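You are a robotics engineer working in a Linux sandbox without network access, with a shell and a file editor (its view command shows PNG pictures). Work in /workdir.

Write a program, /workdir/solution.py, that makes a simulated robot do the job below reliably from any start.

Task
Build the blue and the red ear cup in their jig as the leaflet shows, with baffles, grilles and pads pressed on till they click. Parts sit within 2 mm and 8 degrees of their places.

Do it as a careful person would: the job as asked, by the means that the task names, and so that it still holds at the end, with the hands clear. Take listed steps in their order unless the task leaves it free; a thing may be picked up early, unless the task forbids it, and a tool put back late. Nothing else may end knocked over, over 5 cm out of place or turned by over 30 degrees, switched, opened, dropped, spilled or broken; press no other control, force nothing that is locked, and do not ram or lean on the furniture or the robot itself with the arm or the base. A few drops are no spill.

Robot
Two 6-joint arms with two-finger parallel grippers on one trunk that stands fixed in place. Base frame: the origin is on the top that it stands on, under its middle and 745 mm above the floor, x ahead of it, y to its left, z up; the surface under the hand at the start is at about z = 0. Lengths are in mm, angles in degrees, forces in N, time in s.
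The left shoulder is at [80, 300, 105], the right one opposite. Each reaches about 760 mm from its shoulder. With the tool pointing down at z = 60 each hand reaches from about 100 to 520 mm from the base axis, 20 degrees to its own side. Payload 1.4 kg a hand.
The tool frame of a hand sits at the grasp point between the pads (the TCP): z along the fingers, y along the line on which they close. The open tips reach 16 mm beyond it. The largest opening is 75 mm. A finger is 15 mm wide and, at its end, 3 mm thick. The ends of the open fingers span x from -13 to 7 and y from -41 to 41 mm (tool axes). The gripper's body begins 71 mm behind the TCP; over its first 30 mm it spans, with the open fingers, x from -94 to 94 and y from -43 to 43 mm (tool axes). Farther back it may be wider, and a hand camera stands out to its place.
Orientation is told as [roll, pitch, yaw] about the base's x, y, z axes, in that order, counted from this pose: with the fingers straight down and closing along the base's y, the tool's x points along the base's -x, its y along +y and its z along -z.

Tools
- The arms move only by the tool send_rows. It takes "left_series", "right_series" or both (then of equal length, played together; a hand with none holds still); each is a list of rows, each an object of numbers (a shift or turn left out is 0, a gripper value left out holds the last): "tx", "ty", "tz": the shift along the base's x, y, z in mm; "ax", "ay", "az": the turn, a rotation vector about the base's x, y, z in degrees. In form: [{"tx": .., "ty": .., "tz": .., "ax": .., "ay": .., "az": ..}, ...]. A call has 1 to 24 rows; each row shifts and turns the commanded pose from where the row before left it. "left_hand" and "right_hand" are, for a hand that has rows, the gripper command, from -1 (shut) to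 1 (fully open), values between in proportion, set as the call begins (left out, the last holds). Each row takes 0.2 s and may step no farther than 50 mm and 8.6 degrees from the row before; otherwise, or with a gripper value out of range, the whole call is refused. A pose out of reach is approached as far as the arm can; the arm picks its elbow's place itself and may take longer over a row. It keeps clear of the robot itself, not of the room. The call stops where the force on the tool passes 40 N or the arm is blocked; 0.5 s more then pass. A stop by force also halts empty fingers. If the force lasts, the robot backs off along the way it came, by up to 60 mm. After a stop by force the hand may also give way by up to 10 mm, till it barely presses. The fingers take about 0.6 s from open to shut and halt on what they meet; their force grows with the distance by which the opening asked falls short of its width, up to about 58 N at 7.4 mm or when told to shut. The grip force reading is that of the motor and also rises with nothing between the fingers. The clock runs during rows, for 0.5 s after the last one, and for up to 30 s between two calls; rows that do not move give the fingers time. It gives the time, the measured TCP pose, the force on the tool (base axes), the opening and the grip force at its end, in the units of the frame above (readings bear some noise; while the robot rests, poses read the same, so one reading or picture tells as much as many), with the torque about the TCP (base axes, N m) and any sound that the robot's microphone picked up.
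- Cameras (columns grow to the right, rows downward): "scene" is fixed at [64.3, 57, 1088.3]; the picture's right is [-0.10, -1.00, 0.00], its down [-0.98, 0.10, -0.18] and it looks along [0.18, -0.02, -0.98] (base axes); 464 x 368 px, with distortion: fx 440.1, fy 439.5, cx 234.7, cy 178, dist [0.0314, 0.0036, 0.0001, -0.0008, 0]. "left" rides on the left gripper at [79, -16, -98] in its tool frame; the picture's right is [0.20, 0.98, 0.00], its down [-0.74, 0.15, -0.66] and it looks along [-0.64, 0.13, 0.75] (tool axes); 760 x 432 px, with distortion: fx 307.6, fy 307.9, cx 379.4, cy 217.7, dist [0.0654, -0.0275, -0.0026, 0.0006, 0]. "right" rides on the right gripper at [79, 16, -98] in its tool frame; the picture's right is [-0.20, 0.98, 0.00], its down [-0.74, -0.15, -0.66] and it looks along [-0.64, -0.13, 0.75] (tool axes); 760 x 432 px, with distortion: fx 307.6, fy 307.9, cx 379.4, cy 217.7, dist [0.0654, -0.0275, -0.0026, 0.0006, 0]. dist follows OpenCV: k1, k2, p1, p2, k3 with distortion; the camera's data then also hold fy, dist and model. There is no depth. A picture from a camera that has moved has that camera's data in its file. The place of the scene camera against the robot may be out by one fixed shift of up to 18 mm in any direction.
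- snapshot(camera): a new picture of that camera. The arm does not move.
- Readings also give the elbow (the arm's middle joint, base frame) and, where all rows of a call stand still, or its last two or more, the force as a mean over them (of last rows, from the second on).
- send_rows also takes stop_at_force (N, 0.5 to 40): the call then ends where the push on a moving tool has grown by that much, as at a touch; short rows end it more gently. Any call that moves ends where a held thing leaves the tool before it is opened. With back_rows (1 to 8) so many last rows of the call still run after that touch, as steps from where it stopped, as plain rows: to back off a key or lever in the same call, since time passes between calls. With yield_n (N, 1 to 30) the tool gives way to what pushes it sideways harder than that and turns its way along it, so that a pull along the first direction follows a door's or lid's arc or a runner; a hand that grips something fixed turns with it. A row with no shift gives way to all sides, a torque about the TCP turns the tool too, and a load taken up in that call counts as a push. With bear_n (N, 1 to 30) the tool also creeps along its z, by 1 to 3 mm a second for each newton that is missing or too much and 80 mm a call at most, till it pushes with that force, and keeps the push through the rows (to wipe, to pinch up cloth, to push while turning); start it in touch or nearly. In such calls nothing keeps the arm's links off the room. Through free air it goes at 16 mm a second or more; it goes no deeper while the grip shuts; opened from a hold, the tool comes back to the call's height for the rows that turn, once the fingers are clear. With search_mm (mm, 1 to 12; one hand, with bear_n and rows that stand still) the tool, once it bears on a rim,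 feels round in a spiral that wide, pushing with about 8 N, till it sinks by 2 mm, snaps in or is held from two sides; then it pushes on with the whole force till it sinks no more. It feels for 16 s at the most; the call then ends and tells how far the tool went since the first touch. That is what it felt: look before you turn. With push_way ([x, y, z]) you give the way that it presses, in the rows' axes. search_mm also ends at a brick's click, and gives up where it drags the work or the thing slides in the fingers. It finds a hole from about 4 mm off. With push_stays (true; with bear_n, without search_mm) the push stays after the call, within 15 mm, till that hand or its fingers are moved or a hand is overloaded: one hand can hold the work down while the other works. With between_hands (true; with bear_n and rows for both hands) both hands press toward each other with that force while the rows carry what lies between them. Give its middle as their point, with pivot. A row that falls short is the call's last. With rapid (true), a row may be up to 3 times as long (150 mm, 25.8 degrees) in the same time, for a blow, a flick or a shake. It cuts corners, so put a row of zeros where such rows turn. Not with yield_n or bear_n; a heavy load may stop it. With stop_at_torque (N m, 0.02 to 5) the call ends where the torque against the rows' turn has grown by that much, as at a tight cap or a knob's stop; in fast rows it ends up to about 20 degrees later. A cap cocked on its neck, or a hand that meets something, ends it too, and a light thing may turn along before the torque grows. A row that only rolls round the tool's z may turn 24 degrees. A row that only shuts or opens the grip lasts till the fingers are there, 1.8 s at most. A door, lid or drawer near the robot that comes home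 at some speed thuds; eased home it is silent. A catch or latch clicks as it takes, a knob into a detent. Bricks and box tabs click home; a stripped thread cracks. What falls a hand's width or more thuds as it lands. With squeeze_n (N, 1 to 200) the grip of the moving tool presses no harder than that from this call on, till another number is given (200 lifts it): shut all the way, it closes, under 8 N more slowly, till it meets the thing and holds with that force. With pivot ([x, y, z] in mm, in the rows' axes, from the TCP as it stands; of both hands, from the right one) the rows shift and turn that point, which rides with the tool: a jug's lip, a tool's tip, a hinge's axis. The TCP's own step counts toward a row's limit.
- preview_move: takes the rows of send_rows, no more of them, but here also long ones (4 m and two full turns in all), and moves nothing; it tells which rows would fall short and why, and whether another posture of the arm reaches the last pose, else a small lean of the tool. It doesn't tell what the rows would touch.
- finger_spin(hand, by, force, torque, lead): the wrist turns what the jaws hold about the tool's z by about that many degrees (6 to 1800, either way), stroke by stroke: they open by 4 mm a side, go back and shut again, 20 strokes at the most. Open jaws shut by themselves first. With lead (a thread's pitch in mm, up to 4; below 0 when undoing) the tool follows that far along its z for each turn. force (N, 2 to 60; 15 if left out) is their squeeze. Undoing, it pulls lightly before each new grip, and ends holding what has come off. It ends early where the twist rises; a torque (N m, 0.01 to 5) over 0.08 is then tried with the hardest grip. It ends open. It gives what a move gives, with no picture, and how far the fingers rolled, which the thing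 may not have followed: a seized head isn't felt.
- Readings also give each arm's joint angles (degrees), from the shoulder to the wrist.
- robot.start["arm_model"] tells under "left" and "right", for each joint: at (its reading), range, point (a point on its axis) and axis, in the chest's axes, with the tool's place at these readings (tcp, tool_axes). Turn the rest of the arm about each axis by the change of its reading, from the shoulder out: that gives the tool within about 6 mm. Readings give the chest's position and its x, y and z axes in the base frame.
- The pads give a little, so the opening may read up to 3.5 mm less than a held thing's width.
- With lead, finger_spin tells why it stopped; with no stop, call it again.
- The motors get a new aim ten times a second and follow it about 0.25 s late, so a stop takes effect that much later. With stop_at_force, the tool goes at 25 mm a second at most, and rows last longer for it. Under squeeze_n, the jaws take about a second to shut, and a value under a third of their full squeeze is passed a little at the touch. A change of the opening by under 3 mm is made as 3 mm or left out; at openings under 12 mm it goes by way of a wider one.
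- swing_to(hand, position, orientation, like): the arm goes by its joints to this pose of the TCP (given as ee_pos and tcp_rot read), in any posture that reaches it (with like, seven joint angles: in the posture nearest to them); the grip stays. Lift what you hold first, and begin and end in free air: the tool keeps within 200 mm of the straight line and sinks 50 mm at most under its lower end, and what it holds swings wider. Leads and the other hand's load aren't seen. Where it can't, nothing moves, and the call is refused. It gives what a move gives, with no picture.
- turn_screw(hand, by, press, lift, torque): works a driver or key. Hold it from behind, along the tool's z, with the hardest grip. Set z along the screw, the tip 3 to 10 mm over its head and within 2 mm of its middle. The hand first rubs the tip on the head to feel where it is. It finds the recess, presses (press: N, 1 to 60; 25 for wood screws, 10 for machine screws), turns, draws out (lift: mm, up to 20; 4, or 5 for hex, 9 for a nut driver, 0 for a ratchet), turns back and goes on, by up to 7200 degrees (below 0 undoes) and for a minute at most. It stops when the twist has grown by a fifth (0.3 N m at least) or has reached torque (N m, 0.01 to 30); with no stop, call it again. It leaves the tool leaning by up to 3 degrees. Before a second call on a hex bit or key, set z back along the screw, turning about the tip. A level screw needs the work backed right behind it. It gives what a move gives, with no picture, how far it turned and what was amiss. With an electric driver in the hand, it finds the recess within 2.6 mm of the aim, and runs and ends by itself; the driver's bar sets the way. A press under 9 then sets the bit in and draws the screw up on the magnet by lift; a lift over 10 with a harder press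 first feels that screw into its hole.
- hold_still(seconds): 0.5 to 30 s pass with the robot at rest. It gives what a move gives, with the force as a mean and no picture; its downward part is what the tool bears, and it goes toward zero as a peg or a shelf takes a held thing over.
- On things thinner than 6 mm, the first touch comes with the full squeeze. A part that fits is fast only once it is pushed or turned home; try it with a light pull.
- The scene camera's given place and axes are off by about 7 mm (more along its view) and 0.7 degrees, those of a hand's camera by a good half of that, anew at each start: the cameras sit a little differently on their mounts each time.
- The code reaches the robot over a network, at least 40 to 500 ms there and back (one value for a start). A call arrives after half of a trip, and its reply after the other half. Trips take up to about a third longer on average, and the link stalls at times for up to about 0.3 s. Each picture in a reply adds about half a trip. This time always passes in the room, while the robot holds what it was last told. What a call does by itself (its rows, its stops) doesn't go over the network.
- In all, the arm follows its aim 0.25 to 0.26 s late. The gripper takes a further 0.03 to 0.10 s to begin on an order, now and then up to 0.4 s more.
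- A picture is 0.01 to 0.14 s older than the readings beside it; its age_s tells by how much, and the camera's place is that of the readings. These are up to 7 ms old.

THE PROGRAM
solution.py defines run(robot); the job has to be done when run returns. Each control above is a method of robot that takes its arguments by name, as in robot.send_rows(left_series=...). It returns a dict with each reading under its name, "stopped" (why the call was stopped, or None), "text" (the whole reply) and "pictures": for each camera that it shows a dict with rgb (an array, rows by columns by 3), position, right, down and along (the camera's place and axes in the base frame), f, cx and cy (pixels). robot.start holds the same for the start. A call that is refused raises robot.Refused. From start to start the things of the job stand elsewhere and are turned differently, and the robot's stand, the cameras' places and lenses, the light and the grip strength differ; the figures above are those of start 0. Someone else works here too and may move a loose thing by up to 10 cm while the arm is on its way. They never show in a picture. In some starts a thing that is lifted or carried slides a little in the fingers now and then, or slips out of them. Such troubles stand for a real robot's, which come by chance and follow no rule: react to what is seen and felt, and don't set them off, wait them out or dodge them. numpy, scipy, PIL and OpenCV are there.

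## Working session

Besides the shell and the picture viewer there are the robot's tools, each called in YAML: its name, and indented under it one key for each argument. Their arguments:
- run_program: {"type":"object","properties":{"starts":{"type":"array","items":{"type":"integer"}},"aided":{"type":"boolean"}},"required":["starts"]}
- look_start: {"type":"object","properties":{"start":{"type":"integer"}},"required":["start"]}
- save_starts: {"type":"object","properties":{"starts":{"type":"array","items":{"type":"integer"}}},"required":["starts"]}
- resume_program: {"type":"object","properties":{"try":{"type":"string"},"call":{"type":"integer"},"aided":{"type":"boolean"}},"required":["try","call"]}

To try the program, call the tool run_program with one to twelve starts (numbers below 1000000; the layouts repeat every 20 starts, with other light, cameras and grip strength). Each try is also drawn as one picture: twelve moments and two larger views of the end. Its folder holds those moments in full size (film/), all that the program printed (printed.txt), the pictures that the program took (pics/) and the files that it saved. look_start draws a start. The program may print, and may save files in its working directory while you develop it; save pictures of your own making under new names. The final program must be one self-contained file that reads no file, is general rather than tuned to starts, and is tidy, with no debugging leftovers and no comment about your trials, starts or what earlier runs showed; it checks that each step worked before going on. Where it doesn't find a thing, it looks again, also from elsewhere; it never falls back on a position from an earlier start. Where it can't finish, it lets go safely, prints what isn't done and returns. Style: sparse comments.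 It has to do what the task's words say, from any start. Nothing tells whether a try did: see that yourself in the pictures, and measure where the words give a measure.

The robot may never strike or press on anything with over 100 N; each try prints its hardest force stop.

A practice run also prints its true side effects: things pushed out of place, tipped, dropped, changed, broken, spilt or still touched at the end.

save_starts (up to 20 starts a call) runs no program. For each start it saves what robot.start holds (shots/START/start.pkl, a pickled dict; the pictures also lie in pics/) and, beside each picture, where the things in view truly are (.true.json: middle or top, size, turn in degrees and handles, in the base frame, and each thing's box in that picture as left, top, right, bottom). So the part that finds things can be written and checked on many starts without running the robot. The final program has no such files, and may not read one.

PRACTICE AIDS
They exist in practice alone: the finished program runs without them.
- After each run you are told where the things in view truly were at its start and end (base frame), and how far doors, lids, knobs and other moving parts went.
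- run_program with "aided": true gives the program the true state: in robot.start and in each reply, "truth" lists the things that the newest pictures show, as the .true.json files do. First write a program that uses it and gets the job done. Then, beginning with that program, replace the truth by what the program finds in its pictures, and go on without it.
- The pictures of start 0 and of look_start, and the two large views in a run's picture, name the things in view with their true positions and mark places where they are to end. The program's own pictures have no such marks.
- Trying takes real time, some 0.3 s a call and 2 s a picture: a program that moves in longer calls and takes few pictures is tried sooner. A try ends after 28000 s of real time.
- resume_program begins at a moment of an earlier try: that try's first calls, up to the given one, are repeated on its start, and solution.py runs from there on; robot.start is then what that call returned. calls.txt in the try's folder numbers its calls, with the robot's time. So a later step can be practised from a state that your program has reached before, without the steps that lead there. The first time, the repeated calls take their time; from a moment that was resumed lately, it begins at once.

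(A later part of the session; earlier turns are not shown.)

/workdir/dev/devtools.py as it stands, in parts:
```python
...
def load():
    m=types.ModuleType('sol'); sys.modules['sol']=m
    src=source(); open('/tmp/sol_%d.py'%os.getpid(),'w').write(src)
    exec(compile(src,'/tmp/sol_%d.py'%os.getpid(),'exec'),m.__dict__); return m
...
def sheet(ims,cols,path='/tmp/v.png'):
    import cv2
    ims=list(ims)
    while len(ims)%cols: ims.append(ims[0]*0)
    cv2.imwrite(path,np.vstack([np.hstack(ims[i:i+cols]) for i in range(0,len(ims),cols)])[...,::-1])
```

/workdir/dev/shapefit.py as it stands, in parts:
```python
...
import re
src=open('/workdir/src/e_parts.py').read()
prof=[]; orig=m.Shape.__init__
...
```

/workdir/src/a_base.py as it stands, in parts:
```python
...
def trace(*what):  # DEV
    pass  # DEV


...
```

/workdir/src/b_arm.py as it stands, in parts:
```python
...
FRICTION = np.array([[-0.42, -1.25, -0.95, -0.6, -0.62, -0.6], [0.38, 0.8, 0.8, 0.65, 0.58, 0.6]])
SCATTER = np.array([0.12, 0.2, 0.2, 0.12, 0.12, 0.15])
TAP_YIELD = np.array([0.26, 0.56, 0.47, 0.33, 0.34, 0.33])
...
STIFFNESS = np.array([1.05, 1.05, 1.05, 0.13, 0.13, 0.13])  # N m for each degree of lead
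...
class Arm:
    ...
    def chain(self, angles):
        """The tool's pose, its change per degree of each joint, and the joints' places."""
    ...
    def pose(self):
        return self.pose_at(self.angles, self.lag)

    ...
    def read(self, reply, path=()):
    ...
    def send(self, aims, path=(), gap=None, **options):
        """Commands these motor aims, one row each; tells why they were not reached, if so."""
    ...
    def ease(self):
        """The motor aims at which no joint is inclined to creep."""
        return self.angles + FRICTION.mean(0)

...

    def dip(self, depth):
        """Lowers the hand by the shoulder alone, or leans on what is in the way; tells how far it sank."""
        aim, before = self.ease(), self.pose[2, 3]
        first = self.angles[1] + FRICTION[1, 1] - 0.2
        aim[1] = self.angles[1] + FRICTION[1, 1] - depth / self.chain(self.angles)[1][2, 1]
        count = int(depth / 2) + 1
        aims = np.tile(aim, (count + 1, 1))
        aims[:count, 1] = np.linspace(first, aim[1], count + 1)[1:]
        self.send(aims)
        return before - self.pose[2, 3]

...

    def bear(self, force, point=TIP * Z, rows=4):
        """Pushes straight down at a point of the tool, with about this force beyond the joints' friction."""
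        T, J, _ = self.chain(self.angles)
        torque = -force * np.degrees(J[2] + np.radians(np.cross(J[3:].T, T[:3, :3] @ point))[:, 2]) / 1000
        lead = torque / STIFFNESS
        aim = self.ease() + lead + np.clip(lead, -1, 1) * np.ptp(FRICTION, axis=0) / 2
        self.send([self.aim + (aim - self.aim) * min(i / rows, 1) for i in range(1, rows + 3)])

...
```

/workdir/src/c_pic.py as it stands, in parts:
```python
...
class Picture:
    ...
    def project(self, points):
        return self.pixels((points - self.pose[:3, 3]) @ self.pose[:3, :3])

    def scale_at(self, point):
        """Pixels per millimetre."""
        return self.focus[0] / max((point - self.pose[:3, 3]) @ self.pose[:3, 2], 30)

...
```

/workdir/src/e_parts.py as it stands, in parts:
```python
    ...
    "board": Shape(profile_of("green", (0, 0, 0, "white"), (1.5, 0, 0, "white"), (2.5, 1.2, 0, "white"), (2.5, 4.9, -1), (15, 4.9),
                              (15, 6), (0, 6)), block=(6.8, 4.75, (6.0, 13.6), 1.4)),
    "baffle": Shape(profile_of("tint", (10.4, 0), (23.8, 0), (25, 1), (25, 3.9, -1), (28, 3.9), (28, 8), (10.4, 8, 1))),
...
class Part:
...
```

```bash
cd /workdir && cat src/h_grasp.py src/i_handle.py
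```

```text
# ---------------------------------------------------------------- choosing grasps

# Width of the gripped wall, height of the fingertips on the part, squeeze, and the lean that suits the cup.
GRIPS = {"shell": (56, 12, 20, 4), "lens": (18, 4.8, 30, 17), "board": (8, 8.0, 30, 4), "baffle": (56, 3.2, 20, 4),
         "driver": (40, 7.0, 30, 4), "grille": (45, 1.5, 30, 4), "pad": (58, 4, 6, 4)}
# Height of each part's underside over the jig's plate, in the order of the leaflet.
SEATS = {"shell": 0.6, "lens": 0.2, "board": 6.3, "baffle": 20.9, "driver": 21.9, "grille": 28.9, "pad": 28.9}
LEANS = (-30, -22, -14, -6, 0, 4, 9, 13, 17, 22, 28, 34, 40)
LET_GO = 6.0
NEST_ROOM = 45.0


class Hold:
    """A way to hold a part: the tool's pose in the part's frame."""

    def __init__(self, kind, azimuth, lean, rise=0.0):
        self.azimuth, self.lean = azimuth, lean
        self.width, tips = GRIPS[kind][:2]
        if kind == "board" and azimuth % 180:
            self.width = 13
        R = hand_axes(azimuth, lean)
        if abs(lean) < 50:
            along = 3.5 * np.clip(lean / 25, -1, 1)
            anchor, height = [along, 0, TIP], tips + rise + (6.3 - abs(along)) * abs(np.sin(np.radians(lean)))
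        else:
            anchor, height = [0, 0, TIP - 3.5 + rise], SHAPES[kind].height * 0.64
        self.tool = frame(R, Z * height - R @ anchor)


def way_out(tool):
    """The steepest way up that keeps the fingers in their planes."""
    return unit(Z - tool[2, 1] * tool[:3, 1])


def hand_cost(bench, tool, gap, part):
    """How tight it is for the hand to come down to this pose; infinite where there is no room."""
    ground, tips = bench.ground, apply(tool, finger_skin(gap))
    under = [p for p in bench.parts if p.cup and SEATS[part.kind] >= SEATS["baffle"] and tips[:, 2].min() > JIG_TOP + 22
             and np.linalg.norm((p.middle - apply(tool, TIP * Z))[:2]) < 15]
    if np.min(tips[:, 2] - ground.at(ground.fixed, tips)) < 0.7 or not bench.bulk_clears(apply(tool, HAND_SKIN), [part]):
        return np.inf
    room = bench.room_at(np.vstack([tips + way_out(tool) * up for up in (0, 4, 9, 15)]), [part, *under])
    if room < 1.0:
        return np.inf
    beside = tips[:, None] + ring(3, 0, 4)
    on_step = np.mean(beside[..., 2] < ground.at(ground.fixed, beside))
    on_post = np.mean(ground.at(ground.unknown, beside) & (beside[..., 2] < POST_TOP + 1))
    return 6 / min(room, 10) + 3 * ramp(on_step, 0, 0.02) + 4 * ramp(on_post, 0, 0.05)


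def clear_of_robot(bench, arm, angles):
    """Whether the robot lets the hand have this posture, and some millimetres about it."""
    tool = arm.chain(angles)[0]
    hand = apply(tool, [[0, 0, 0], [79, 0, -104], [-94, 0, -85]])[:, :2]
    apart = [np.linalg.norm(hand - place[:2], axis=1).min() for place in (arm.foot, bench.other(arm).foot, 0 * Z)]
    if min(apart) > 150:
        return True
    if min(apart) < 70:
        return False
    above = bench.raised(arm, angles, 100)
    about = [angles + [side, 0, 0, 0, 0, 0] + arm.lead[k] * [0, 1, 1, 1, 0, 0] for side, k in ((1, 0), (-1, 1))]
    free = arm.allowed([arm.angles + t * (above - arm.angles) for t in (0.25, 0.5, 0.75, 1)] + [angles] + about)
    trace("clear", arm.side, np.round(apart), free)  # DEV
    return free


def posture_cost(bench, arm, tool):
    """How awkward this pose is for the arm; infinite where it is out of reach."""
    angles, margin = bench.reach(arm, tool)
    if margin < 2.5 or bench.reach(arm, shifted(tool, 22 * Z), angles)[1] < 0.5:
        return np.inf
    if not bench.bulk_clears(arm_skin(arm, angles)) or not clear_of_robot(bench, arm, angles):
        return np.inf
    return 6 / margin + 0.6 * (angles[5] / 90) ** 2 + 3 * ramp(angles[2], 135, 165) + 3 * ramp(-angles[2], -50, -25)


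def lean_cost(tool):
    lean, roll = np.degrees(np.arcsin(np.clip([-tool[2, 0], tool[2, 1]], -1, 1)))
    if tool[2, 2] > -0.7 or not -35 < lean < 42 or abs(roll) > 32:
        return np.inf
    return ((lean - 3) / 24) ** 2 + (roll / 14) ** 2


def cheapest(options, further):
    """The least of cost + further(option) over (cost, option) pairs, with that option."""
    best = (np.inf, None)
    for cost, option in sorted(options, key=lambda o: o[0]):
        if cost + 0.3 >= best[0]:
            break
        cost += further(option)
        if cost < best[0]:
            best = (cost, option)
    return best


def headings(arm, place, step=20):
    out = place - arm.foot
    return [(twist, np.degrees(np.arctan2(out[1], out[0])) + twist) for twist in range(-100, 101, step)]


def way_down(bench, arm, part, hold, poses):
    """The cheapest of these (cost, pose of the part) for putting it down with this hold."""
    def further(pose):
        tool = pose @ hold.tool
        cost = lean_cost(tool) + hand_cost(bench, tool, hold.width + LET_GO, part)
        return cost + (posture_cost(bench, arm, tool) if cost < np.inf else 0)
    return cheapest(poses, further)


def seat_poses(arm, part, hold, seat):
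    cost = ((hold.lean - GRIPS[part.kind][3]) / 11) ** 2
    if abs(hold.lean) > 41 or np.linalg.norm((seat[:3, 3] - arm.foot)[:2]) > 400 + 5 * hold.lean + 70:
        return []
    if part.kind == "board":
        return [(cost, seat @ frame(turn(Z * yaw))) for yaw in (90, -90)]
    return [(cost + abs(twist) / 400, frame(turn(Z * (heading - hold.azimuth)), seat[:3, 3]))
            for twist, heading in headings(arm, seat[:3, 3])]


def free_spots(bench, part, arms):
    """Places on the bare mat that these arms reach well, with their costs."""
    ground, radius = bench.ground, part.shape.radius
    places = ground.cells * [1, 1, 0]
    room = distance_transform_edt(~ground.unknown & (ground.fixed == 0)) * CELL
    for other in bench.parts:
        if other is not part:
            room = np.minimum(room, np.linalg.norm((places - other.middle)[..., :2], axis=-1) - other.shape.radius)
    cost = np.where(room > radius + 8, 3 * ramp(radius + 30 - room, 0, 22), np.inf)
    for arm in arms:
        cost += ((np.linalg.norm(places - arm.foot, axis=-1) - 310) / 120) ** 4 + 3 * ramp(-places[..., 0], -150, -90)
    for middle in NEST_Y.values():
        cost[np.linalg.norm((places - apply(bench.jig, middle * Y))[..., :2], axis=-1) < NEST_ROOM + radius + 8] = np.inf
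    spots = []
    while len(spots) < 5 and cost.min() < 25:
        index = np.unravel_index(np.argmin(cost), cost.shape)
        spots.append((cost[index], places[index]))
        cost[np.linalg.norm(places - places[index], axis=-1) < 45] = np.inf
    return spots


def spot_poses(arm, part, hold, spots, most_tilt):
    poses = []
    leans = [hold.lean] if part.kind != "lens" else {np.clip(hold.lean, *ends) for ends in ((-32, 40), (-22, 30))}
    for cost, spot in spots:
        for lean in leans:
            for twist, heading in headings(arm, spot, 50):
                lying = Part(part.kind, None, frame(hand_axes(heading, lean) @ hold.tool[:3, :3].T))
                if lying.tilt < most_tilt:
                    lying.pose[:3, 3] = spot - np.r_[lying.middle[:2], lying.lowest]
                    poses.append((cost + abs(twist) / 400 + np.interp(lying.tilt, [0, 20, 45, 110, 160], [0, 1, 6, 12, 30]), lying.pose))
    return poses


class Move:
    """A plan to carry a part: with which arm and hold, how wide to open, and where to put it."""

    def __init__(self, cost, arm=None, hold=None, opening=None, goal=None):
        self.cost, self.arm, self.hold, self.opening, self.goal = cost, arm, hold, opening, goal


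def plan_move(bench, part, arm, goals):
    """The best way for an arm to take a part to one of goals(hold)."""
    holds, downs, openings = [], {}, {}
    if part.kind == "board":
        azimuths = range(0, 360, 90)
    else:
        up = part.pose[2, :3]
        azimuths = np.arange(0, 360, 15) + (np.degrees(np.arctan2(up[1], up[0])) if part.tilt > 5 else 0)
    for lean in LEANS + (tuple(range(50, 181, 8)) + tuple(range(-50, -181, -8)) if part.kind == "lens" else ()):
        for azimuth in azimuths:
            for rise in (0, 1.5, 3) if part.kind not in ("baffle", "grille") else (0, 1.2):
                hold = Hold(part.kind, azimuth, lean, rise)
                tool = part.pose @ hold.tool
                cost = lean_cost(tool) + 0.8 * rise + sum(3 for other, R in part.failed if other is arm and
                                                          np.linalg.norm(turn_of(R.T @ tool[:3, :3])) < 25)
                if cost < np.inf:
                    key = (lean, rise, azimuth if part.kind == "board" else 0)
                    holds.append((cost, (hold, key)))

    def further(option):
        hold, key = option
        if key not in downs:
            downs[key] = way_down(bench, arm, part, hold, goals(hold)) + (hold,)
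        tool = part.pose @ hold.tool
        if downs[key][0] == np.inf:
            return np.inf
        cost, openings[hold] = min((hand_cost(bench, tool, hold.width + spare, part) + extra, hold.width + spare)
                                   for spare, extra in ((14, 0), (9, 0.8), (5, 2.5)))
        return downs[key][0] + cost + (posture_cost(bench, arm, tool) if cost < np.inf else 0)

    if np.linalg.norm((part.middle - arm.foot)[:2]) > 660:
        return Move(np.inf)
    cost, option = cheapest(holds, further)
    if option is None:
        return Move(np.inf)
    hold, (_, goal, first) = option[0], downs[option[1]]
    return Move(cost, arm, hold, openings[hold], goal @ first.tool @ inverse(hold.tool))


# ---------------------------------------------------------------- taking and putting

# Heights over its seat: at which a part meets the rim that guides it, at which it may be let go, and the most at which it then rests.
MOUTHS = {"shell": (4.0, 1.8, 1.0), "lens": (2.9, 1.5, 1.0), "board": (4.9, 2.4, 1.0), "baffle": (3.9, 2.7, 2.4),
          "driver": (7.0, 3.5, 1.0), "grille": (4.5, 2.5, 1.6), "pad": (7.5, 4.8, 2.4)}
# To feel that rim: how far aside the part is set on it, and the radius of the edge that touches (below 0: it goes round the rim).
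FEELERS = {"lens": (4.0, 4.8), "board": (5.5, 1.5), "driver": (4.0, 10.0), "grille": (3.0, -20.9)}
# Where to try, in steps along and across the view, till a part drops in.
TRIES = [(0, 0), (0, 0), (-1, 0), (1, 0), (0, 0), (0, 1), (0, -1), (-2, 0), (2, 0), (0, 0), (-1, 1), (1, -1), (1, 1), (-1, -1)]
HOVER = 2.2
# Ways in which a part may have moved in the fingers: degrees about the grip, and millimetres toward the tips.
SLIPS = [(0, 0), (0, 4), (-12, 0), (12, 0), (-25, 0), (25, 0), (0, 8)]
# The opening of the fingers for pressing on a part.
PRESS_GAPS = {"shell": 50.5, "lens": 9, "board": 3, "baffle": 36, "driver": 26, "grille": 26, "pad": 41}
CLICKING = ("baffle", "grille", "pad")


class Lost(Trouble):
    """A part is not where it was believed to be."""

    def __init__(self, part):
        super().__init__("a %s is not where it was" % part.kind)
        self.part = part


def beside(bench, part):
    return [p for p in bench.parts if p is not part and np.linalg.norm((p.middle - part.middle)[:2]) < 85]


def sight(bench, picture, part, reaches, leeway, least=0.35):
    """Fits a part afresh to one picture; False if it is not seen there."""
    before = part.pose
    part.fit([picture], reaches, leeway, beside(bench, part), slack=0.01)
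    trace("sight", part, picture, step_between(before, part.pose))  # DEV
    if part.agreement < least:
        part.pose = before
    return part.agreement >= least


def gripping(arm):
    return arm.held is not None and abs(arm.gap - arm.width + 1.5) < 4.5


def sight_held(bench, arm, picture, afresh=True):
    """Measures how the part sits in the fingers, afresh or only if it has slid; True if it has."""
    part = arm.held
    believed = part.pose = picture.tool @ arm.in_hand
    if not gripping(arm):
        raise Lost(part)
    middle = part.middle
    sight(bench, picture, part, (2, 1, 0.7), [1, 1, 0.8, 0.7, 0.7, 2], 0.25)
    fits = [(max(part.agreement, 0.3) + 0.13, part.pose)]
    for swing, slide in SLIPS if part.agreement < 0.5 else SLIPS[:1]:
        part.pose = picture.tool @ frame(turn(Y * swing), (TIP + slide) * Z) @ shifted(arm.in_hand, -TIP * Z)
        sight(bench, picture, part, (5, 3, 2, 1, 0.7), [3, 3, 3, 6, 6, 6], 0)
        fits.append((part.agreement - abs(swing) / 400, part.pose))
    part.pose = max(fits, key=lambda f: f[0])[1]
    slid = (np.linalg.norm(np.cross(part.middle - middle, unit(middle - picture.pose[:3, 3]))) > 0.6
            or np.linalg.norm(step_between(believed, part.pose)[3:]) > 2.5)
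    trace("slid" if slid else "held", step_between(arm.in_hand, inverse(picture.tool) @ part.pose).round(1), np.round([f[0] for f in fits], 2))  # DEV
    if afresh or slid:
        arm.in_hand = inverse(picture.tool) @ part.pose
    part.pose = picture.tool @ arm.in_hand
    return slid


def in_cup(bench, colour, kind):
    return next((p for p in bench.parts if p.cup == colour and p.kind == kind), None)


def seat_of(bench, colour, kind):
    return bench.jig @ frame(p=(0, NEST_Y[colour], SEATS[kind]))


def look_at_cup(bench, arm, colour, afresh=True):
    """A picture, with the arm's pose made to agree with the jig and the cup in it."""
    picture, shell = arm.look(), in_cup(bench, colour, "shell")

    def agree(change):
        arm.local = change @ arm.local
        picture.update()
        if arm.held:
            arm.held.pose = picture.tool @ arm.in_hand

    agree(np.eye(4))
    if afresh or not shell:
        near = [p for p in bench.parts if np.linalg.norm(p.middle - bench.jig[:3, 3]) < 150]
        seen, _, count, share = fit_jig(picture, bench.jig, (13, 9, 6, 4, 2, 2), [4, 4, 3, 0.7, 0.7, 0.7],
                                        lambda points: np.any([p.hides(picture, points) for p in near], 0))
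        trace("anchor", count, round(share, 2), step_between(bench.jig, seen).round(2))  # DEV
        if count >= 40 and share > 0.4:
            agree(bench.jig @ inverse(seen))
    if shell:
        seat = shell.pose
        if sight(bench, picture, shell, (2, 1, 0.7), ([0.8, 0.8, 0.6] if afresh else [0.3, 0.3, 0.15]) + [0.05] * 3, 0.3):
            agree(frame(p=(seat - shell.pose)[:3, 3]))
        shell.pose = seat
    return picture


def come_down(arm, target, across=0.8):
    """Lowers the hand to a pose without going beyond it."""
    arm.move(shifted(target, 3 * Z), pace=8, rest=1, care=1)
    arm.settle(target, across=across, along=0.5)


def as_gripped(part, in_hand):
    """How a part comes to lie between the pads as they shut on it."""
    middle = frame(p=Z * (GRIPS[part.kind][1] + 2))
    held = in_hand @ middle
    R = held[:3, :3]
    if part.kind == "board":
        wall = R[:, np.argmax(np.abs(R[1, :2]))]
        R = turn_onto(wall, Y * np.sign(wall[1])) @ R
    else:
        R = turn_onto(R[:, 2], R[:, 2] * [1, 0, 1]) @ R
    return frame(R, held[:3, 3] * [1, 0, 1]) @ inverse(middle)


def take(bench, part, move):
    arm, hold = move.arm, move.hold
    bench.park(bench.other(arm))
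    tool = part.pose @ hold.tool
    part.failed.append((arm, tool[:3, :3]))
    if not any(bench.go(arm, shifted(tool, way_out(tool) * up), move.opening) for up in (42, 32, 22)):
        raise Trouble("there is no clear way to a " + part.kind)
    picture = arm.look()
    if not sight(bench, picture, part, (4, 3, 2, 1), [5, 5, 1.5, 3, 3, 8]):
        raise Lost(part)
    for other in beside(bench, part):
        if not other.cup:
            sight(bench, picture, other, (3, 2, 1), [4, 4, 1.5, 2, 2, 5], 0.5)
    tool = part.pose @ hold.tool
    arm.move(shifted(tool, way_out(tool) * (part.shape.height - GRIPS[part.kind][1] + 6)), pace=10, rest=2, care=1)
    if not sight(bench, arm.look(), part, (2, 1, 0.7), [2, 2, 1, 2, 2, 3]):
        raise Lost(part)
    come_down(arm, part.pose @ hold.tool)
    trace("miss", step_between(part.pose @ hold.tool @ frame(p=TIP * Z), arm.pose @ frame(p=TIP * Z)).round(1))  # DEV
    arm.held, arm.width = part, hold.width
    arm.in_hand = as_gripped(part, inverse(arm.pose) @ part.pose)
    arm.fingers(0, squeeze_n=GRIPS[part.kind][2], rest=7)
    trace("gripped", part.kind, hold.width, arm.gap)  # DEV
    if not gripping(arm):
        raise Lost(part)
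    arm.move(shifted(arm.pose, 22 * Z), pace=8, rest=2)
    sight_held(bench, arm, arm.look())
    part.failed = []


def let_go(arm, up):
    part = arm.held
    part.pose = arm.pose @ arm.in_hand
    arm.fingers(arm.width + LET_GO, rest=4)
    arm.held = None
    arm.move(shifted(arm.pose, up * Z), pace=6, rest=2)


def put_down(bench, arm, goal):
    """Sets the held part down on the mat."""
    part = arm.held
    if not any(bench.go(arm, shifted(goal, up * Z) @ inverse(arm.in_hand)) for up in (28, 18)):
        raise Trouble("there is no clear way to a free place")
    sight_held(bench, arm, arm.look())
    part.pose = goal
    come_down(arm, shifted(goal, (2 - part.lowest) * Z) @ inverse(arm.in_hand), 2.0)
    arm.sink(4)
    let_go(arm, 35)
    if not sight(bench, arm.look(), part, (4, 3, 2, 1), [3, 3, 2, 8, 8, 8], 0.55):
        raise Lost(part)


def off_seat(bench, picture, part, colour):
    """How far the part is from its seat, across the line of sight: sideways and upward."""
    miss = part.pose[:3, 3] - seat_of(bench, colour, part.kind)[:3, 3] + (part.pose[:3, 2] - Z) * part.shape.height
    ray = unit(part.middle - picture.pose[:3, 3])
    sideways = unit(np.cross(ray, Z))
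    upward = np.cross(sideways, ray)
    return np.array([miss @ sideways, miss @ upward / upward[2]])


def rests_well(bench, picture, part, colour, highest):
    sideways, upward = off_seat(bench, picture, part, colour)
    trace("rests", part.kind, (part.pose - seat_of(bench, colour, part.kind))[:3, 3].round(2), round(part.tilt, 1), round(sideways, 2), round(upward, 2))  # DEV
    return abs(sideways) < 1.6 and -2.5 < upward < highest + 0.6 and part.tilt < 3 + 45 / part.shape.radius


class Insertion:
    """Sets the held part, turned as R, into its place in the cup."""

    def __init__(self, bench, arm, colour, R):
        self.bench, self.arm, self.colour, self.part = bench, arm, colour, arm.held
        self.seat = frame(R, seat_of(bench, colour, self.part.kind)[:3, 3])
        self.mouth, self.engaged, _ = MOUTHS[self.part.kind]
        self.clear = max(self.mouth, SHAPES["shell"].height - SEATS[self.part.kind] if self.part.kind != "shell" else 0)
        self.ray, self.felt = None, False

    def tool(self, shift):
        return shifted(self.seat, shift) @ inverse(self.arm.in_hand)

    @property
    def height(self):
        return (self.arm.pose @ self.arm.in_hand - self.seat)[2, 3]

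    def look(self, afresh=False):
        picture = look_at_cup(self.bench, self.arm, self.colour, afresh)
        if sight_held(self.bench, self.arm, picture, afresh):
            self.felt = False
        self.ray = unit(self.part.middle - picture.pose[:3, 3])
        return picture

    def hover(self, shift, across):
        target = self.tool(shift)
        if np.linalg.norm((target - self.arm.pose)[:3, 3]) > 3.5:
            self.arm.move(target, pace=5, rest=1, care=1)
        self.arm.settle(target, self.arm.in_hand[:3, 3], across, 1.0, 1.2)

    def lift(self):
        self.arm.move(shifted(self.arm.pose, (self.mouth + HOVER - self.height) * Z), pace=3, rest=2)

    def approach(self):
        bench, arm = self.bench, self.arm
        if not any(bench.go(arm, self.tool((self.clear + up) * Z)) for up in (22, 14)):
            raise Trouble("there is no clear way to the %s cup" % self.colour)
        self.look(True)
        if hand_cost(bench, self.tool(0 * Z), arm.width + LET_GO - 2, self.part) + lean_cost(self.tool(0 * Z)) == np.inf:
            raise Trouble("a %s sits badly in the fingers" % self.part.kind)
        self.hover((self.clear + 5) * Z, 1.0)
        self.look(True)

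    def feel(self):
        """Rests the part on the rim, whose height tells how far from the camera it is."""
        arm, (aside, radius) = self.arm, FEELERS[self.part.kind]
        side = min((way * unit(np.cross(self.ray, Z)) for way in (1, -1)),
                   key=lambda side: hand_cost(self.bench, self.tool(aside * side + self.mouth * Z), arm.width, self.part))
        self.hover(aside * side + (self.mouth + HOVER + 1) * Z, 0.8)
        arm.sink(HOVER + 1)
        self.look()
        edge = ring(abs(radius)) @ self.part.pose[:3, :3].T
        above = self.height + edge[edge @ side * radius > 0, 2].min() - self.mouth
        trace("felt", round(above, 2), round(self.part.tilt, 1), (self.part.pose - self.seat)[:3, 3].round(1), self.ray.round(2))  # DEV
        if abs(above) < 3.5:
            arm.in_hand = shifted(arm.in_hand, -above / self.ray[2] * self.ray @ arm.pose[:3, :3])
            self.felt = True
        self.lift()

    def line_up(self, offset):
        for _ in range(4):
            way = self.arm.drift(self.seat[:3, 3] + self.mouth * Z)
            self.hover(offset + self.mouth * Z - HOVER * way, 0.3)
            self.look()
            miss = (self.part.pose - self.seat)[:3, 3] + way * (self.height - self.mouth) - self.mouth * Z - offset
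            trace("aim", offset.round(1), miss.round(2), round(self.height, 2), round(self.part.tilt, 1))  # DEV
            if np.linalg.norm(miss) < 0.45 and self.part.tilt < 2.5:
                break

    def run(self):
        """Lets go of the part once it has dropped past the rim."""
        self.approach()
        for count, (along, across) in enumerate(TRIES):
            if self.part.kind in FEELERS and (not self.felt or count % 5 == 4):
                self.feel()
            ahead = unit(self.ray * [1, 1, 0])
            self.line_up(0.6 * (along * ahead + across * np.cross(Z, ahead)))
            self.arm.sink(self.height)
            self.look()
            trace("sunk", self.part.kind, count, (self.part.pose - self.seat)[:3, 3].round(2), round(self.part.tilt, 1))  # DEV
            if self.height < self.engaged and np.linalg.norm((self.part.pose - self.seat)[:2, 3]) < 3:
                return let_go(self.arm, self.clear + 16)
            self.lift()
        raise Trouble("a %s does not go into the %s cup" % (self.part.kind, self.colour))


def seated(bench, arm, part, colour, highest):
    """Looks whether a part that was let go rests on its seat, or no more than so much over it."""
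    picture = look_at_cup(bench, arm, colour)
    part.pose = frame(turn_onto(part.pose[:3, 2], Z) @ part.pose[:3, :3], seat_of(bench, colour, part.kind)[:3, 3])
    level = part.pose
    sight(bench, picture, part, (1.5, 1, 0.7), [0.6, 0.6, 1, 0.7, 0.7, 4], 0)
    fits = [(part.agreement + 0.1, part.pose)]
    part.pose = shifted(level, 2 * Z)
    sight(bench, picture, part, (4, 2, 1, 0.7), [2, 2, 2, 6, 6, 6], 0)
    part.agreement, part.pose = max(fits + [(part.agreement, part.pose)], key=lambda f: f[0])
    if part.agreement < 0.35:
        raise Lost(part)
    return rests_well(bench, picture, part, colour, highest)


def press(bench, arm, part, colour, forces):
    """Presses on a part in the cup with growing force; True if it clicks."""
    seat = seat_of(bench, colour, part.kind)
    R = hand_axes(np.degrees(np.arctan2(-arm.pose[0, 1], arm.pose[1, 1])), 0)
    tool = frame(R, np.r_[seat[:2, 3], part.pose[2, 3] + part.shape.height] - TIP * R[:, 2])
    arm.move(shifted(tool, max((arm.pose - tool)[2, 3], 8) * Z), pace=8, gap=PRESS_GAPS[part.kind], rest=2)
    come_down(arm, shifted(tool, 1.5 * Z))
    arm.sink(2)
    before = arm.snaps
    for force in forces:
        arm.bear(force)
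        trace("press", force, step_between(tool @ frame(p=TIP * Z), arm.pose @ frame(p=TIP * Z)).round(1), arm.force)  # DEV
        if arm.snaps > before or arm.force[2] > 34:
            break
    arm.bear(0, rows=3)
    arm.move(shifted(tool, 25 * Z), pace=8, rest=2)
    return arm.snaps > before


def fit_in(bench, arm, colour, R):
    """Puts the held part into the cup and sees to it that it is home."""
    part, snaps = arm.held, arm.snaps
    Insertion(bench, arm, colour, R).run()
    home = seated(bench, arm, part, colour, MOUTHS[part.kind][2])
    if part.kind in CLICKING and home:
        home = press(bench, arm, part, colour, (5, 10, 15, 20, 25, 30, 35)) or arm.snaps > snaps
        home = seated(bench, arm, part, colour, 1.0) and home
    elif not home and np.linalg.norm((part.pose - seat_of(bench, colour, part.kind))[:2, 3]) < 2.5 and part.tilt < 15:
        press(bench, arm, part, colour, (2,))
        home = seated(bench, arm, part, colour, MOUTHS[part.kind][2]) and part.kind not in CLICKING
    if not home or part.kind == "board" and angle_between(part.pose[:3, 0], R[:, 0]) > 4:
        raise Trouble("a %s does not sit well in the %s cup" % (part.kind, colour))
```

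```bash
cd /workdir && cat src/j_main.py; cat dev/stub.py; cat dev/devtools.py
```

```text
# ---------------------------------------------------------------- the job

def needed(bench):
    """The (kind, colour) pairs of the parts that are not known yet."""
    wanted = [(kind, colour if kind in ("shell", "baffle") else None) for kind in SEATS for colour in NEST_Y]
    for part in bench.parts + bench.covered:
        wanted.remove((part.kind, part.colour))
    return wanted


def take_stock(bench, pictures, middle=None):
    """Looks for the unknown parts in these pictures, about a place or on the whole top."""
    half = np.array([150, 150]) if middle is not None else np.array([335, TABLE_HALF])
    middle = middle[:2] if middle is not None else np.array([385, bench.jig[1, 3]])
    found = find_parts(needed(bench), pictures, bench.ground, bench.parts, middle - half, middle + half)
    for part in found:
        bench.ground.account_for(part)
        trace("found", part.kind, part.colour, part.middle.round(1), round(part.tilt), round(part.agreement, 2))  # DEV
    bench.parts += found


def look_about(bench, arm, place):
    """Pictures of a place from several sides."""
    out = place - arm.foot
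    distance, bearing = np.hypot(*out[:2]), np.degrees(np.arctan2(out[1], out[0])) * arm.sign
    lean = float(np.clip((distance - 330) / 9, 0, 25))
    taken = []
    for twist, height in ((0, 150), (60, 130), (-60, 130)):
        if bench.visit(arm, np.clip(distance, 200, 400), bearing, height, twist * (1 - lean / 40), lean, gap=0):
            taken.append(arm.look())
    return taken


def search(bench, kind, colour):
    """Looks for a missing part: where it was last seen, then all over the top."""
    def missing():
        return not loose(bench, kind, colour)

    while bench.lost and missing():
        place = bench.lost.pop()
        arm = min(bench.arms, key=lambda a: np.linalg.norm(place - a.foot))
        bench.park(bench.other(arm))
        take_stock(bench, look_about(bench, arm, place), place)
    if missing():
        pictures = []
        for arm in bench.arms:
            bench.park(bench.other(arm))
            pictures += look_round(bench, arm)
        take_stock(bench, pictures)
    if missing():
        raise Trouble("no %s was found for the %s cup" % (kind, colour))


def loose(bench, kind, colour):
    """The loose parts that would do, those on the cup's side first."""
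    return sorted((p for p in bench.parts if p.kind == kind and p.colour in (None, colour) and not p.cup),
                  key=lambda p: -p.middle[1] * NEST_Y[colour])


def nearest_arm(bench, place):
    return min(bench.arms, key=lambda arm: np.linalg.norm(place - arm.foot))


def plan_aside(bench, part, taker):
    """The best move of a part to a free place from which the taker can get it."""
    moves = []
    for arm in bench.arms:
        spots = free_spots(bench, part, [arm, taker or arm])
        moves.append(plan_move(bench, part, arm, lambda hold: spot_poses(arm, part, hold, spots, max(1, part.tilt - 20))))
    return min(moves, key=lambda move: move.cost)


def move_aside(bench, part, move):
    trace("plan aside", part.kind, part.middle.round(), round(move.cost, 1), move.arm and (move.arm.side, move.hold.azimuth, move.hold.lean, move.goal[:3, 3].round()))  # DEV
    if move.arm is None:
        raise Trouble("a %s can't be got at" % part.kind)
    take(bench, part, move)
    put_down(bench, move.arm, move.goal)


def free_hand(bench, arm):
    """Puts down what the hand still holds."""
    part, hold = arm.held, Hold(arm.held.kind, 0, 0)
    hold.tool, hold.width = inverse(arm.in_hand), arm.width
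    hold.lean = np.degrees(np.arctan2(-hold.tool[2, 0], -hold.tool[2, 2]))
    part.pose = arm.pose @ arm.in_hand
    goal = way_down(bench, arm, part, hold, spot_poses(arm, part, hold, free_spots(bench, part, [arm]), 180))[1]
    if goal is None:
        raise Trouble("there is no free place for a " + part.kind)
    put_down(bench, arm, goal)


def advance(bench, kind, colour):
    """Makes one move toward having this kind of part in the cup."""
    for arm in bench.arms:
        if arm.held:
            free_hand(bench, arm)
    if not loose(bench, kind, colour):
        search(bench, kind, colour)
    seat = seat_of(bench, colour, kind)
    part = loose(bench, kind, colour)[0]
    for other in bench.parts:
        if not other.cup and other is not part and np.linalg.norm((other.middle - seat[:3, 3])[:2]) < NEST_ROOM + other.shape.radius:
            return move_aside(bench, other, plan_aside(bench, other, None))
    move = min((plan_move(bench, part, arm, lambda hold: seat_poses(arm, part, hold, seat)) for arm in bench.arms),
               key=lambda move: move.cost)
    trace("plan", kind, colour, part.middle.round(), round(move.cost, 1), move.arm and (move.arm.side, move.hold.azimuth, move.hold.lean))  # DEV
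    if move.cost > 7:
        aside = plan_aside(bench, part, nearest_arm(bench, seat[:3, 3]))
        if aside.cost + 4 < move.cost or move.arm is None:
            return move_aside(bench, part, aside)
    take(bench, part, move)
    fit_in(bench, move.arm, colour, move.goal[:3, :3])
    part.cup, part.pose = colour, frame(move.goal[:3, :3], seat[:3, 3])
    if kind == "baffle":
        in_cup(bench, colour, "shell").shape = CLOSED_CUP
        bench.covered += [p for p in bench.parts if p.cup == colour and p.kind != "shell"]
        bench.parts = [p for p in bench.parts if p not in bench.covered]


def recover(bench, trouble):
    """Takes the hands up and forgets the parts that are lost."""
    lost = [trouble.part] if isinstance(trouble, Lost) else []
    for arm in bench.arms:
        if arm.held and not gripping(arm):
            arm.held.pose = arm.pose @ arm.in_hand
            lost.append(arm.held)
            arm.held = None
            arm.fingers(min(max(arm.gap, arm.width if arm.pose[2, 3] < 45 else 0) + LET_GO, FULL_GAP), rest=4)
        if arm.pose[2, 3] < 75:
            up = 80 - arm.pose[2, 3]
            arm.run(arm.line(shifted(arm.pose, up * Z), pace=8) or arm.sweep(arm.angles, bench.raised(arm, arm.angles, up)), rest=2)
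    for part in lost:
        if part in bench.parts:
            bench.parts.remove(part)
            bench.lost.append(part.middle)


def survey(bench):
    for arm in bench.arms:
        arm.move(shifted(arm.pose, [-130, 0, 35]))
    for arm in bench.arms:
        bench.park(bench.other(arm))
        get_bearings(bench, arm)
        bench.pictures += look_round(bench, arm)
    bench.ground = Ground(bench.jig, bench.pictures)
    take_stock(bench, bench.pictures)


def build(bench, kind, colour):
    for attempt in range(12):
        try:
            advance(bench, kind, colour)
        except Trouble as trouble:
            print("Trying again:", trouble)
            trace("TROUBLE", trouble)  # DEV
            recover(bench, trouble)
        if any(p.kind == kind and p.cup == colour for p in bench.parts + bench.covered):
            return
    raise Trouble("the %s of the %s cup could not be fitted" % (kind, colour))


def run(robot):
    bench = Bench(robot)
    trace("bench", bench)  # DEV
    steps = [(kind, colour) for kind in SEATS for colour in NEST_Y]
    try:
        survey(bench)
        while steps:
            build(bench, *steps[0])
            steps.pop(0)
        print("Both cups are built.")
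    except (Trouble, robot.Refused) as trouble:
        print("Stopped: %s. Not done: %s." % (trouble, ", ".join("%s %s" % step[::-1] for step in steps)))
    for arm in bench.arms:
        bench.park(arm)
import sys; sys.path.insert(0,'/workdir/dev')
import devtools, traceback
def run(robot):
    m=devtools.load(); rec=devtools.Rec(m,robot)
    try: m.run(robot)
    except Exception: rec('EXC',traceback.format_exc()); print('EXC')
    rec.save(rec.bench)
import numpy as np, pickle, time, glob, os, sys, types
def source(dev=True):
    s=''.join(open(f).read() for f in sorted(glob.glob('/workdir/src/[a-z]_*.py')))
    if not dev: s=''.join(l for l in s.splitlines(True) if not l.rstrip().endswith('# DEV'))
    return s
def load():
    m=types.ModuleType('sol'); sys.modules['sol']=m
    src=source(); open('/tmp/sol_%d.py'%os.getpid(),'w').write(src)
    exec(compile(src,'/tmp/sol_%d.py'%os.getpid(),'exec'),m.__dict__); return m
class Rec:
    def __init__(s,m,robot):
        s.m=m; s.robot=robot; s.f=open('log.txt','w',buffering=1); s.t0=time.time(); s.pics=[]; s.sends=[]; s.sights=[]; m.trace=s; s.n=0; s.truth=None; s.troubles=0; s.most=5; s.cap=4000
        np.set_printoptions(precision=2,suppress=True,linewidth=220)
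        s.truths=[]; snap=robot.snapshot
        def snapshot(**k):
            r=snap(**k); s.truths.append(r.get('truth')); return r
        robot.snapshot=snapshot
    def __call__(s,kind,*a):
        if kind=='bench': s.bench=a[0]; return
        if kind=='picture':
            p,d=a; p.index=len(s.pics); s.pics.append(p); s.f.write(f'  pic {p.index} {p.arm.side}\n'); return
        if kind=='sight':
            part,p,step=a; s.sights.append((p.index,part.kind,part.colour,s.m.inverse(p.pose)@part.pose,part.agreement))
            T=[t for t in s.truths[p.index] or [] if KIND.get(t['name'])==part.kind]
            t=T and min(T,key=lambda t:np.linalg.norm(t['centre']-part.middle))
            s.f.write(f"  sight {part.kind} pic {p.index} agr {part.agreement:.2f} at {part.middle.round(1)} tilt {part.tilt:.1f} moved {step[:3].round(1)}"+(f" TRUE {t['centre']} t{t['tilt']} y{t['yaw']}" if t else '')+"\n"); return
        if kind=='send':
            arm,aims,before,r,o=a; s.n+=1
            ex=[l for l in r['text'].split('\n') if not l.startswith(('left_','right_','chest','time_s')) and 'joints allow' not in l]
            s.truth=r.get('truth',s.truth)
            s.sends.append((arm.side,aims[-1],before,arm.angles,arm.force,arm.moment,r['time_s']))
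            T=arm.pose
            s.f.write(f"    {r['time_s']:.0f}s {arm.side[0]} n{len(aims)} tip {(T[:3,3]+16*T[:3,2]).round(1)} F {arm.force} gap {arm.gap} {o if o else ''} {ex if ex else ''}\n"); return
        if kind=='clear': return
        s.f.write(f'[{time.time()-s.t0:.0f}] '+kind+' '+' '.join(str(x) for x in a)+'\n')
        s.troubles+=kind=='TROUBLE'
        if s.troubles>=s.most or time.time()-s.t0>s.cap: s.most=s.cap=1e9; raise SystemError('dev guard')
    def save(s,bench,**more):
        for a in bench.arms: a.robot=a.reply=None
        r=bench.robot; bench.robot=None
        for p in s.pics:
            for k in('free','cache','unspeckled'): p.__dict__.pop(k,None)
        pickle.dump(dict(bench=bench,pics=s.pics,sends=s.sends,sights=s.sights,truths=s.truths,start={k:v for k,v in s.robot.start.items()},**more),open('data.pkl','wb'))
def unpickle(run):
    d=pickle.load(open(f'/workdir/runs/{run}/data.pkl','rb'))
    m=sys.modules['sol']; b=d['bench']
    for p in d['pics']:
        if not hasattr(p,'lag'): p.lag=p.slack*m.LAG
    if len(b.arms[0].errors)==26:
        for arm in b.arms: arm.gains=np.ones(3,np.float32); e=arm.errors; arm.errors=np.r_[e[:12],np.zeros(10),e[20:25]]
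        b.jig=m.calibrate(b.arms,d['pics'],b.jig)
        for arm in b.arms: m.balance_colours(arm,[p for p in d['pics'] if p.arm is arm and p.jig_view is not None],b.jig)
    for p in d['pics']: p.free=p.free_of_hand()
    return d
KIND={'cup shell':'shell','lamp lens':'lens','round lamp board':'board','speaker driver':'driver','baffle ring':'baffle','speaker grille':'grille','ear pad':'pad'}
def truth_parts(m,truth):
    out=[]; seen={}
    for t in truth:
        k=KIND.get(t['name'])
        if k is None: continue
        n=seen[k]=seen.get(k,-1)+1
        p=m.Part(k,('blue','red')[n%2] if k in('shell','baffle') else None,m.frame(m.turn([0,0,t['yaw']]),np.array(t['centre'])-[0,0,m.SHAPES[k].height/2]))
        if t['tilt']==0: p.pose[2,3]=t['foot_top_z'][0]
        p.t=t; out.append(p)
    return out
def layout_truth(n):
    import json
    return (lambda d:d if isinstance(d,list) else d['things'])(json.load(open(f'/workdir/shots/{n%20}/pics/000_scene.true.json')))
def overlay(m,pic,part,size=300,half=None,gamma=.7,others=()):
    import cv2
    c=pic.project(part.middle); h=half or (part.shape.radius+7)*pic.scale_at(part.middle)*1.15; k=size/2/h
    im=cv2.warpAffine(pic.raw,np.array([[k,0,size/2-k*c[0]],[0,k,size/2-k*c[1]]]),(size,size),flags=cv2.INTER_CUBIC)
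    im=((im/255.)**gamma*255).astype(np.uint8)
    f=part.match(pic,part.pose,1.5,others)
    for q,e,w in zip(pic.project(m.apply(part.pose,f[:,:3])),f[:,6],f[:,7]):
        cv2.circle(im,tuple(np.int32((k*(q-c)+size/2)*4)),5,(255,255,0) if w>.3 and abs(e)<.9 else (255,0,255),-1,cv2.LINE_AA,2)
    return im
def sheet(ims,cols,path='/tmp/v.png'):
    import cv2
    ims=list(ims)
    while len(ims)%cols: ims.append(ims[0]*0)
    cv2.imwrite(path,np.vstack([np.hstack(ims[i:i+cols]) for i in range(0,len(ims),cols)])[...,::-1])
```

```bash
cd /workdir && python - <<'EOF'
import re
def sub(path, old, new, count=1):
    s=open(path).read(); assert old in s, (path, old); open(path,'w').write(s.replace(old,new,count))
sub('src/e_parts.py','block=(6.8, 4.75, (6.0, 13.6), 1.4)','block=(6.7, 4.7, (6.0, 14.0), 1.4)')
sub('src/h_grasp.py','"board": (8, 8.0, 30, 4)','"board": (9, 8.0, 30, 4)')
s=open('src/b_arm.py').read()
a=s.index('    def dip(self, depth):'); b=s.index('    def bear(self')
s=s[:a]+'''    def dip(self):
        """Lowers the hand by the shoulder alone, or leans lightly on what is in the way; tells how far it sank."""
        aims, before = np.tile(self.ease(), (5, 1)), self.pose[2, 3]
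        lever = -np.degrees(self.chain(self.angles)[1][2, 1]) / 1000
        lead = BREAKAWAY + 2.5 * lever / STIFFNESS[1]
        aims[:, 1] = self.angles[1] + np.r_[np.linspace(FRICTION[1, 1], lead, 4), lead]
        self.send(aims)
        return before - self.pose[2, 3]

    def sink(self, depth):
        """Lowers the hand till it rests on something, which should be within about this depth; False if it never does."""
        for _ in range(6):
            sunk = self.dip()
            trace("dipped", round(sunk, 2), self.force)  # DEV
            depth -= sunk
            if sunk < 0.5 or depth < -6:
                break
        return sunk < 0.5

'''+s[b:]
s=s.replace('SCATTER = np','BREAKAWAY = 1.5  # the most that the shoulder needs to start downward\nSCATTER = np',1)
open('src/b_arm.py','w').write(s)
EOF
cat dev/libfit.py; cat dev/mkpics.py; ls lib | head -30; ls runs | tail -12
```

```text
"""libfit.py kind [filter]: refits from the true pose"""
import sys,glob,pickle,os; sys.path.insert(0,'/workdir/dev')
import devtools as D, numpy as np, cv2
np.set_printoptions(precision=1,suppress=True,linewidth=200)
m=D.load(); kind=sys.argv[1]; f=sys.argv[2] if len(sys.argv)>2 else 'True'; ims=[]; R={}
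for path in sorted(glob.glob(f'/workdir/lib/{kind}_*.pkl')):
    for e in pickle.load(open(path,'rb')):
        if not eval(f,dict(e)): continue
        p,t=e['pic'],e['t']; p.free=p.free_of_hand(); part=m.Part(kind,e['colour'],e['pose']); others=[]
        if t['tilt']<3: part.pose=m.frame(m.turn([0,0,t['yaw']]),part.middle-[0,0,part.shape.height/2])
        if e['cup'] and kind in('lens','board'): others=[m.Part('shell','blue',e['jig']@m.frame(p=(0,52*np.sign(m.apply(m.inverse(e['jig']),part.middle)[1]),.6)))]
        part.fit([p],(3,2,1,.7),[2,2,2,3,3,6],others,.01)
        dy=(np.degrees(np.arctan2(part.pose[1,0],part.pose[0,0]))-t['yaw']+90)%180-90
        R.setdefault((e['held'],e['cup']),[]).append([part.agreement,abs(part.tilt-t['tilt']),dy,part.middle[2]-t['centre'][2]])
        im=D.overlay(m,p,part,260,others=others); cv2.putText(im,f"{e['run'][-2:]}:{e['i']} {part.agreement:.2f} y{dy:.0f}",(4,16),0,.5,(255,255,255),2); ims.append((part.agreement,im))
for k,v in sorted(R.items()):
    v=np.array(v); print('held,cup',tuple(map(int,k)),len(v),'agr min %.2f mean %.2f'%(v[:,0].min(),v[:,0].mean()),'tilt err %.1f max %.1f'%(v[:,1].mean(),v[:,1].max()),'yaw rms %.1f max %.1f'%(np.sqrt((v[:,2]**2).mean()),np.abs(v[:,2]).max()),'dz %.1f+-%.1f'%(v[:,3].mean(),v[:,3].std()))
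D.sheet([i for a,i in sorted(ims,key=lambda a:a[0])[:int(os.environ.get('N',12))]],6)
"""collects close pictures of each kind with the fitted pose and the truth into /tmp/lib_KIND.pkl"""
import sys,glob,pickle,os; sys.path.insert(0,'/workdir/dev')
import devtools as D, numpy as np
m=D.load()
for run in sys.argv[1:]:
  for path in sorted(glob.glob(f'/workdir/runs/*{run}*/data.pkl')):
    d=pickle.load(open(path,'rb')); name=path.split('/')[-2]; best={}
    for i,k,c,T,a in d['sights']:
        if a>best.get((i,k),(0,))[0]: best[i,k]=(a,c,T)
    for kind in m.SHAPES:
        L=[]
        for (i,k),(a,c,T) in best.items():
            if k!=kind or not d['truths'][i]: continue
            p=d['pics'][i]; pose=p.pose@T; ts=[t for t in d['truths'][i] if D.KIND.get(t['name'])==k]
            if not ts: continue
            t=min(ts,key=lambda t:np.linalg.norm(t['centre']-pose[:3,3]))
            if np.linalg.norm(t['centre']-m.apply(pose,[0,0,m.SHAPES[k].height/2]))>6 or np.linalg.norm((pose-p.tool)[:2,3])>20: continue
            held=p.gap<m.GRIPS[k][0]+2 or (k=='board' and p.gap<13.5)
            cup=np.linalg.norm(np.abs(m.apply(m.inverse(d['bench'].jig),pose[:3,3]))[:2]-[0,52])<8 and pose[2,3]<45
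            L.append(dict(run=name,i=i,pic=p,pose=pose,colour=c,t=t,held=held,cup=cup,jig=d['bench'].jig))
        keep=[e for j,e in enumerate(L) if not e['held'] or j%4==0]
        os.makedirs('/workdir/lib',exist_ok=True); pickle.dump(keep,open(f'/workdir/lib/{kind}_{name}.pkl','wb'))
baffle_020_start21.pkl
baffle_020_start22.pkl
baffle_025_start41.pkl
baffle_025_start42.pkl
board_020_start21.pkl
board_020_start22.pkl
board_025_start41.pkl
board_025_start42.pkl
driver_020_start21.pkl
driver_020_start22.pkl
driver_025_start41.pkl
driver_025_start42.pkl
grille_020_start21.pkl
grille_020_start22.pkl
grille_025_start41.pkl
grille_025_start42.pkl
lens_020_start21.pkl
lens_020_start22.pkl
lens_025_start41.pkl
lens_025_start42.pkl
pad_020_start21.pkl
pad_020_start22.pkl
pad_025_start41.pkl
pad_025_start42.pkl
shell_020_start21.pkl
shell_020_start22.pkl
shell_025_start41.pkl
shell_025_start42.pkl
018_start21
018_start22
019_start22
020_start21
020_start22
021_start22
022_start22
023_start22
025_start41
025_start42
025_start43
025_start44
```

```bash
cd /workdir && python dev/mkpics.py 025_start43 025_start44 && python dev/libfit.py lens && cat > dev/rawlib.py <<'EOF'
"""rawlib.py kind filter [n]: enlarged raw crops"""
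import sys,glob,pickle,os; sys.path.insert(0,'/workdir/dev')
import devtools as D, numpy as np, cv2
m=D.load(); kind=sys.argv[1]; L=[]
for path in sorted(glob.glob(f'/workdir/lib/{kind}_*.pkl')):
    L+=[e for e in pickle.load(open(path,'rb')) if eval(sys.argv[2],dict(e))]
n=int(sys.argv[3]) if len(sys.argv)>3 else 8; ims=[]
for e in [L[int(i)] for i in np.linspace(0,len(L)-1,min(n,len(L)))]:
    p=e['pic']; part=m.Part(kind,e['colour'],e['pose']); size=360
    c=p.project(part.middle); h=(part.shape.radius+5)*p.scale_at(part.middle)*1.15; k=size/2/h
    im=cv2.warpAffine(p.raw,np.array([[k,0,size/2-k*c[0]],[0,k,size/2-k*c[1]]]),(size,size),flags=cv2.INTER_CUBIC)
    im=((im/255.)**.7*255).astype(np.uint8); cv2.putText(im,f"{e['run'][-2:]}:{e['i']} h{int(e['held'])} c{int(e['cup'])}",(4,16),0,.5,(255,255,255),2); ims.append(im)
D.sheet(ims,4)
EOF
python dev/rawlib.py lens True 12
```

```text
held,cup (0, 0) 17 agr min 0.69 mean 0.78 tilt err 0.7 max 1.6 yaw rms 0.0 max 0.0 dz 1.1+-0.6
held,cup (0, 1) 8 agr min 0.37 mean 0.49 tilt err 3.9 max 26.7 yaw rms 9.0 max 25.5 dz 0.7+-1.4
held,cup (1, 0) 1 agr min 0.61 mean 0.61 tilt err 0.2 max 0.2 yaw rms 0.0 max 0.0 dz 0.1+-0.0
held,cup (1, 1) 22 agr min 0.40 mean 0.58 tilt err 1.8 max 4.9 yaw rms 18.9 max 53.0 dz -0.9+-1.1
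```

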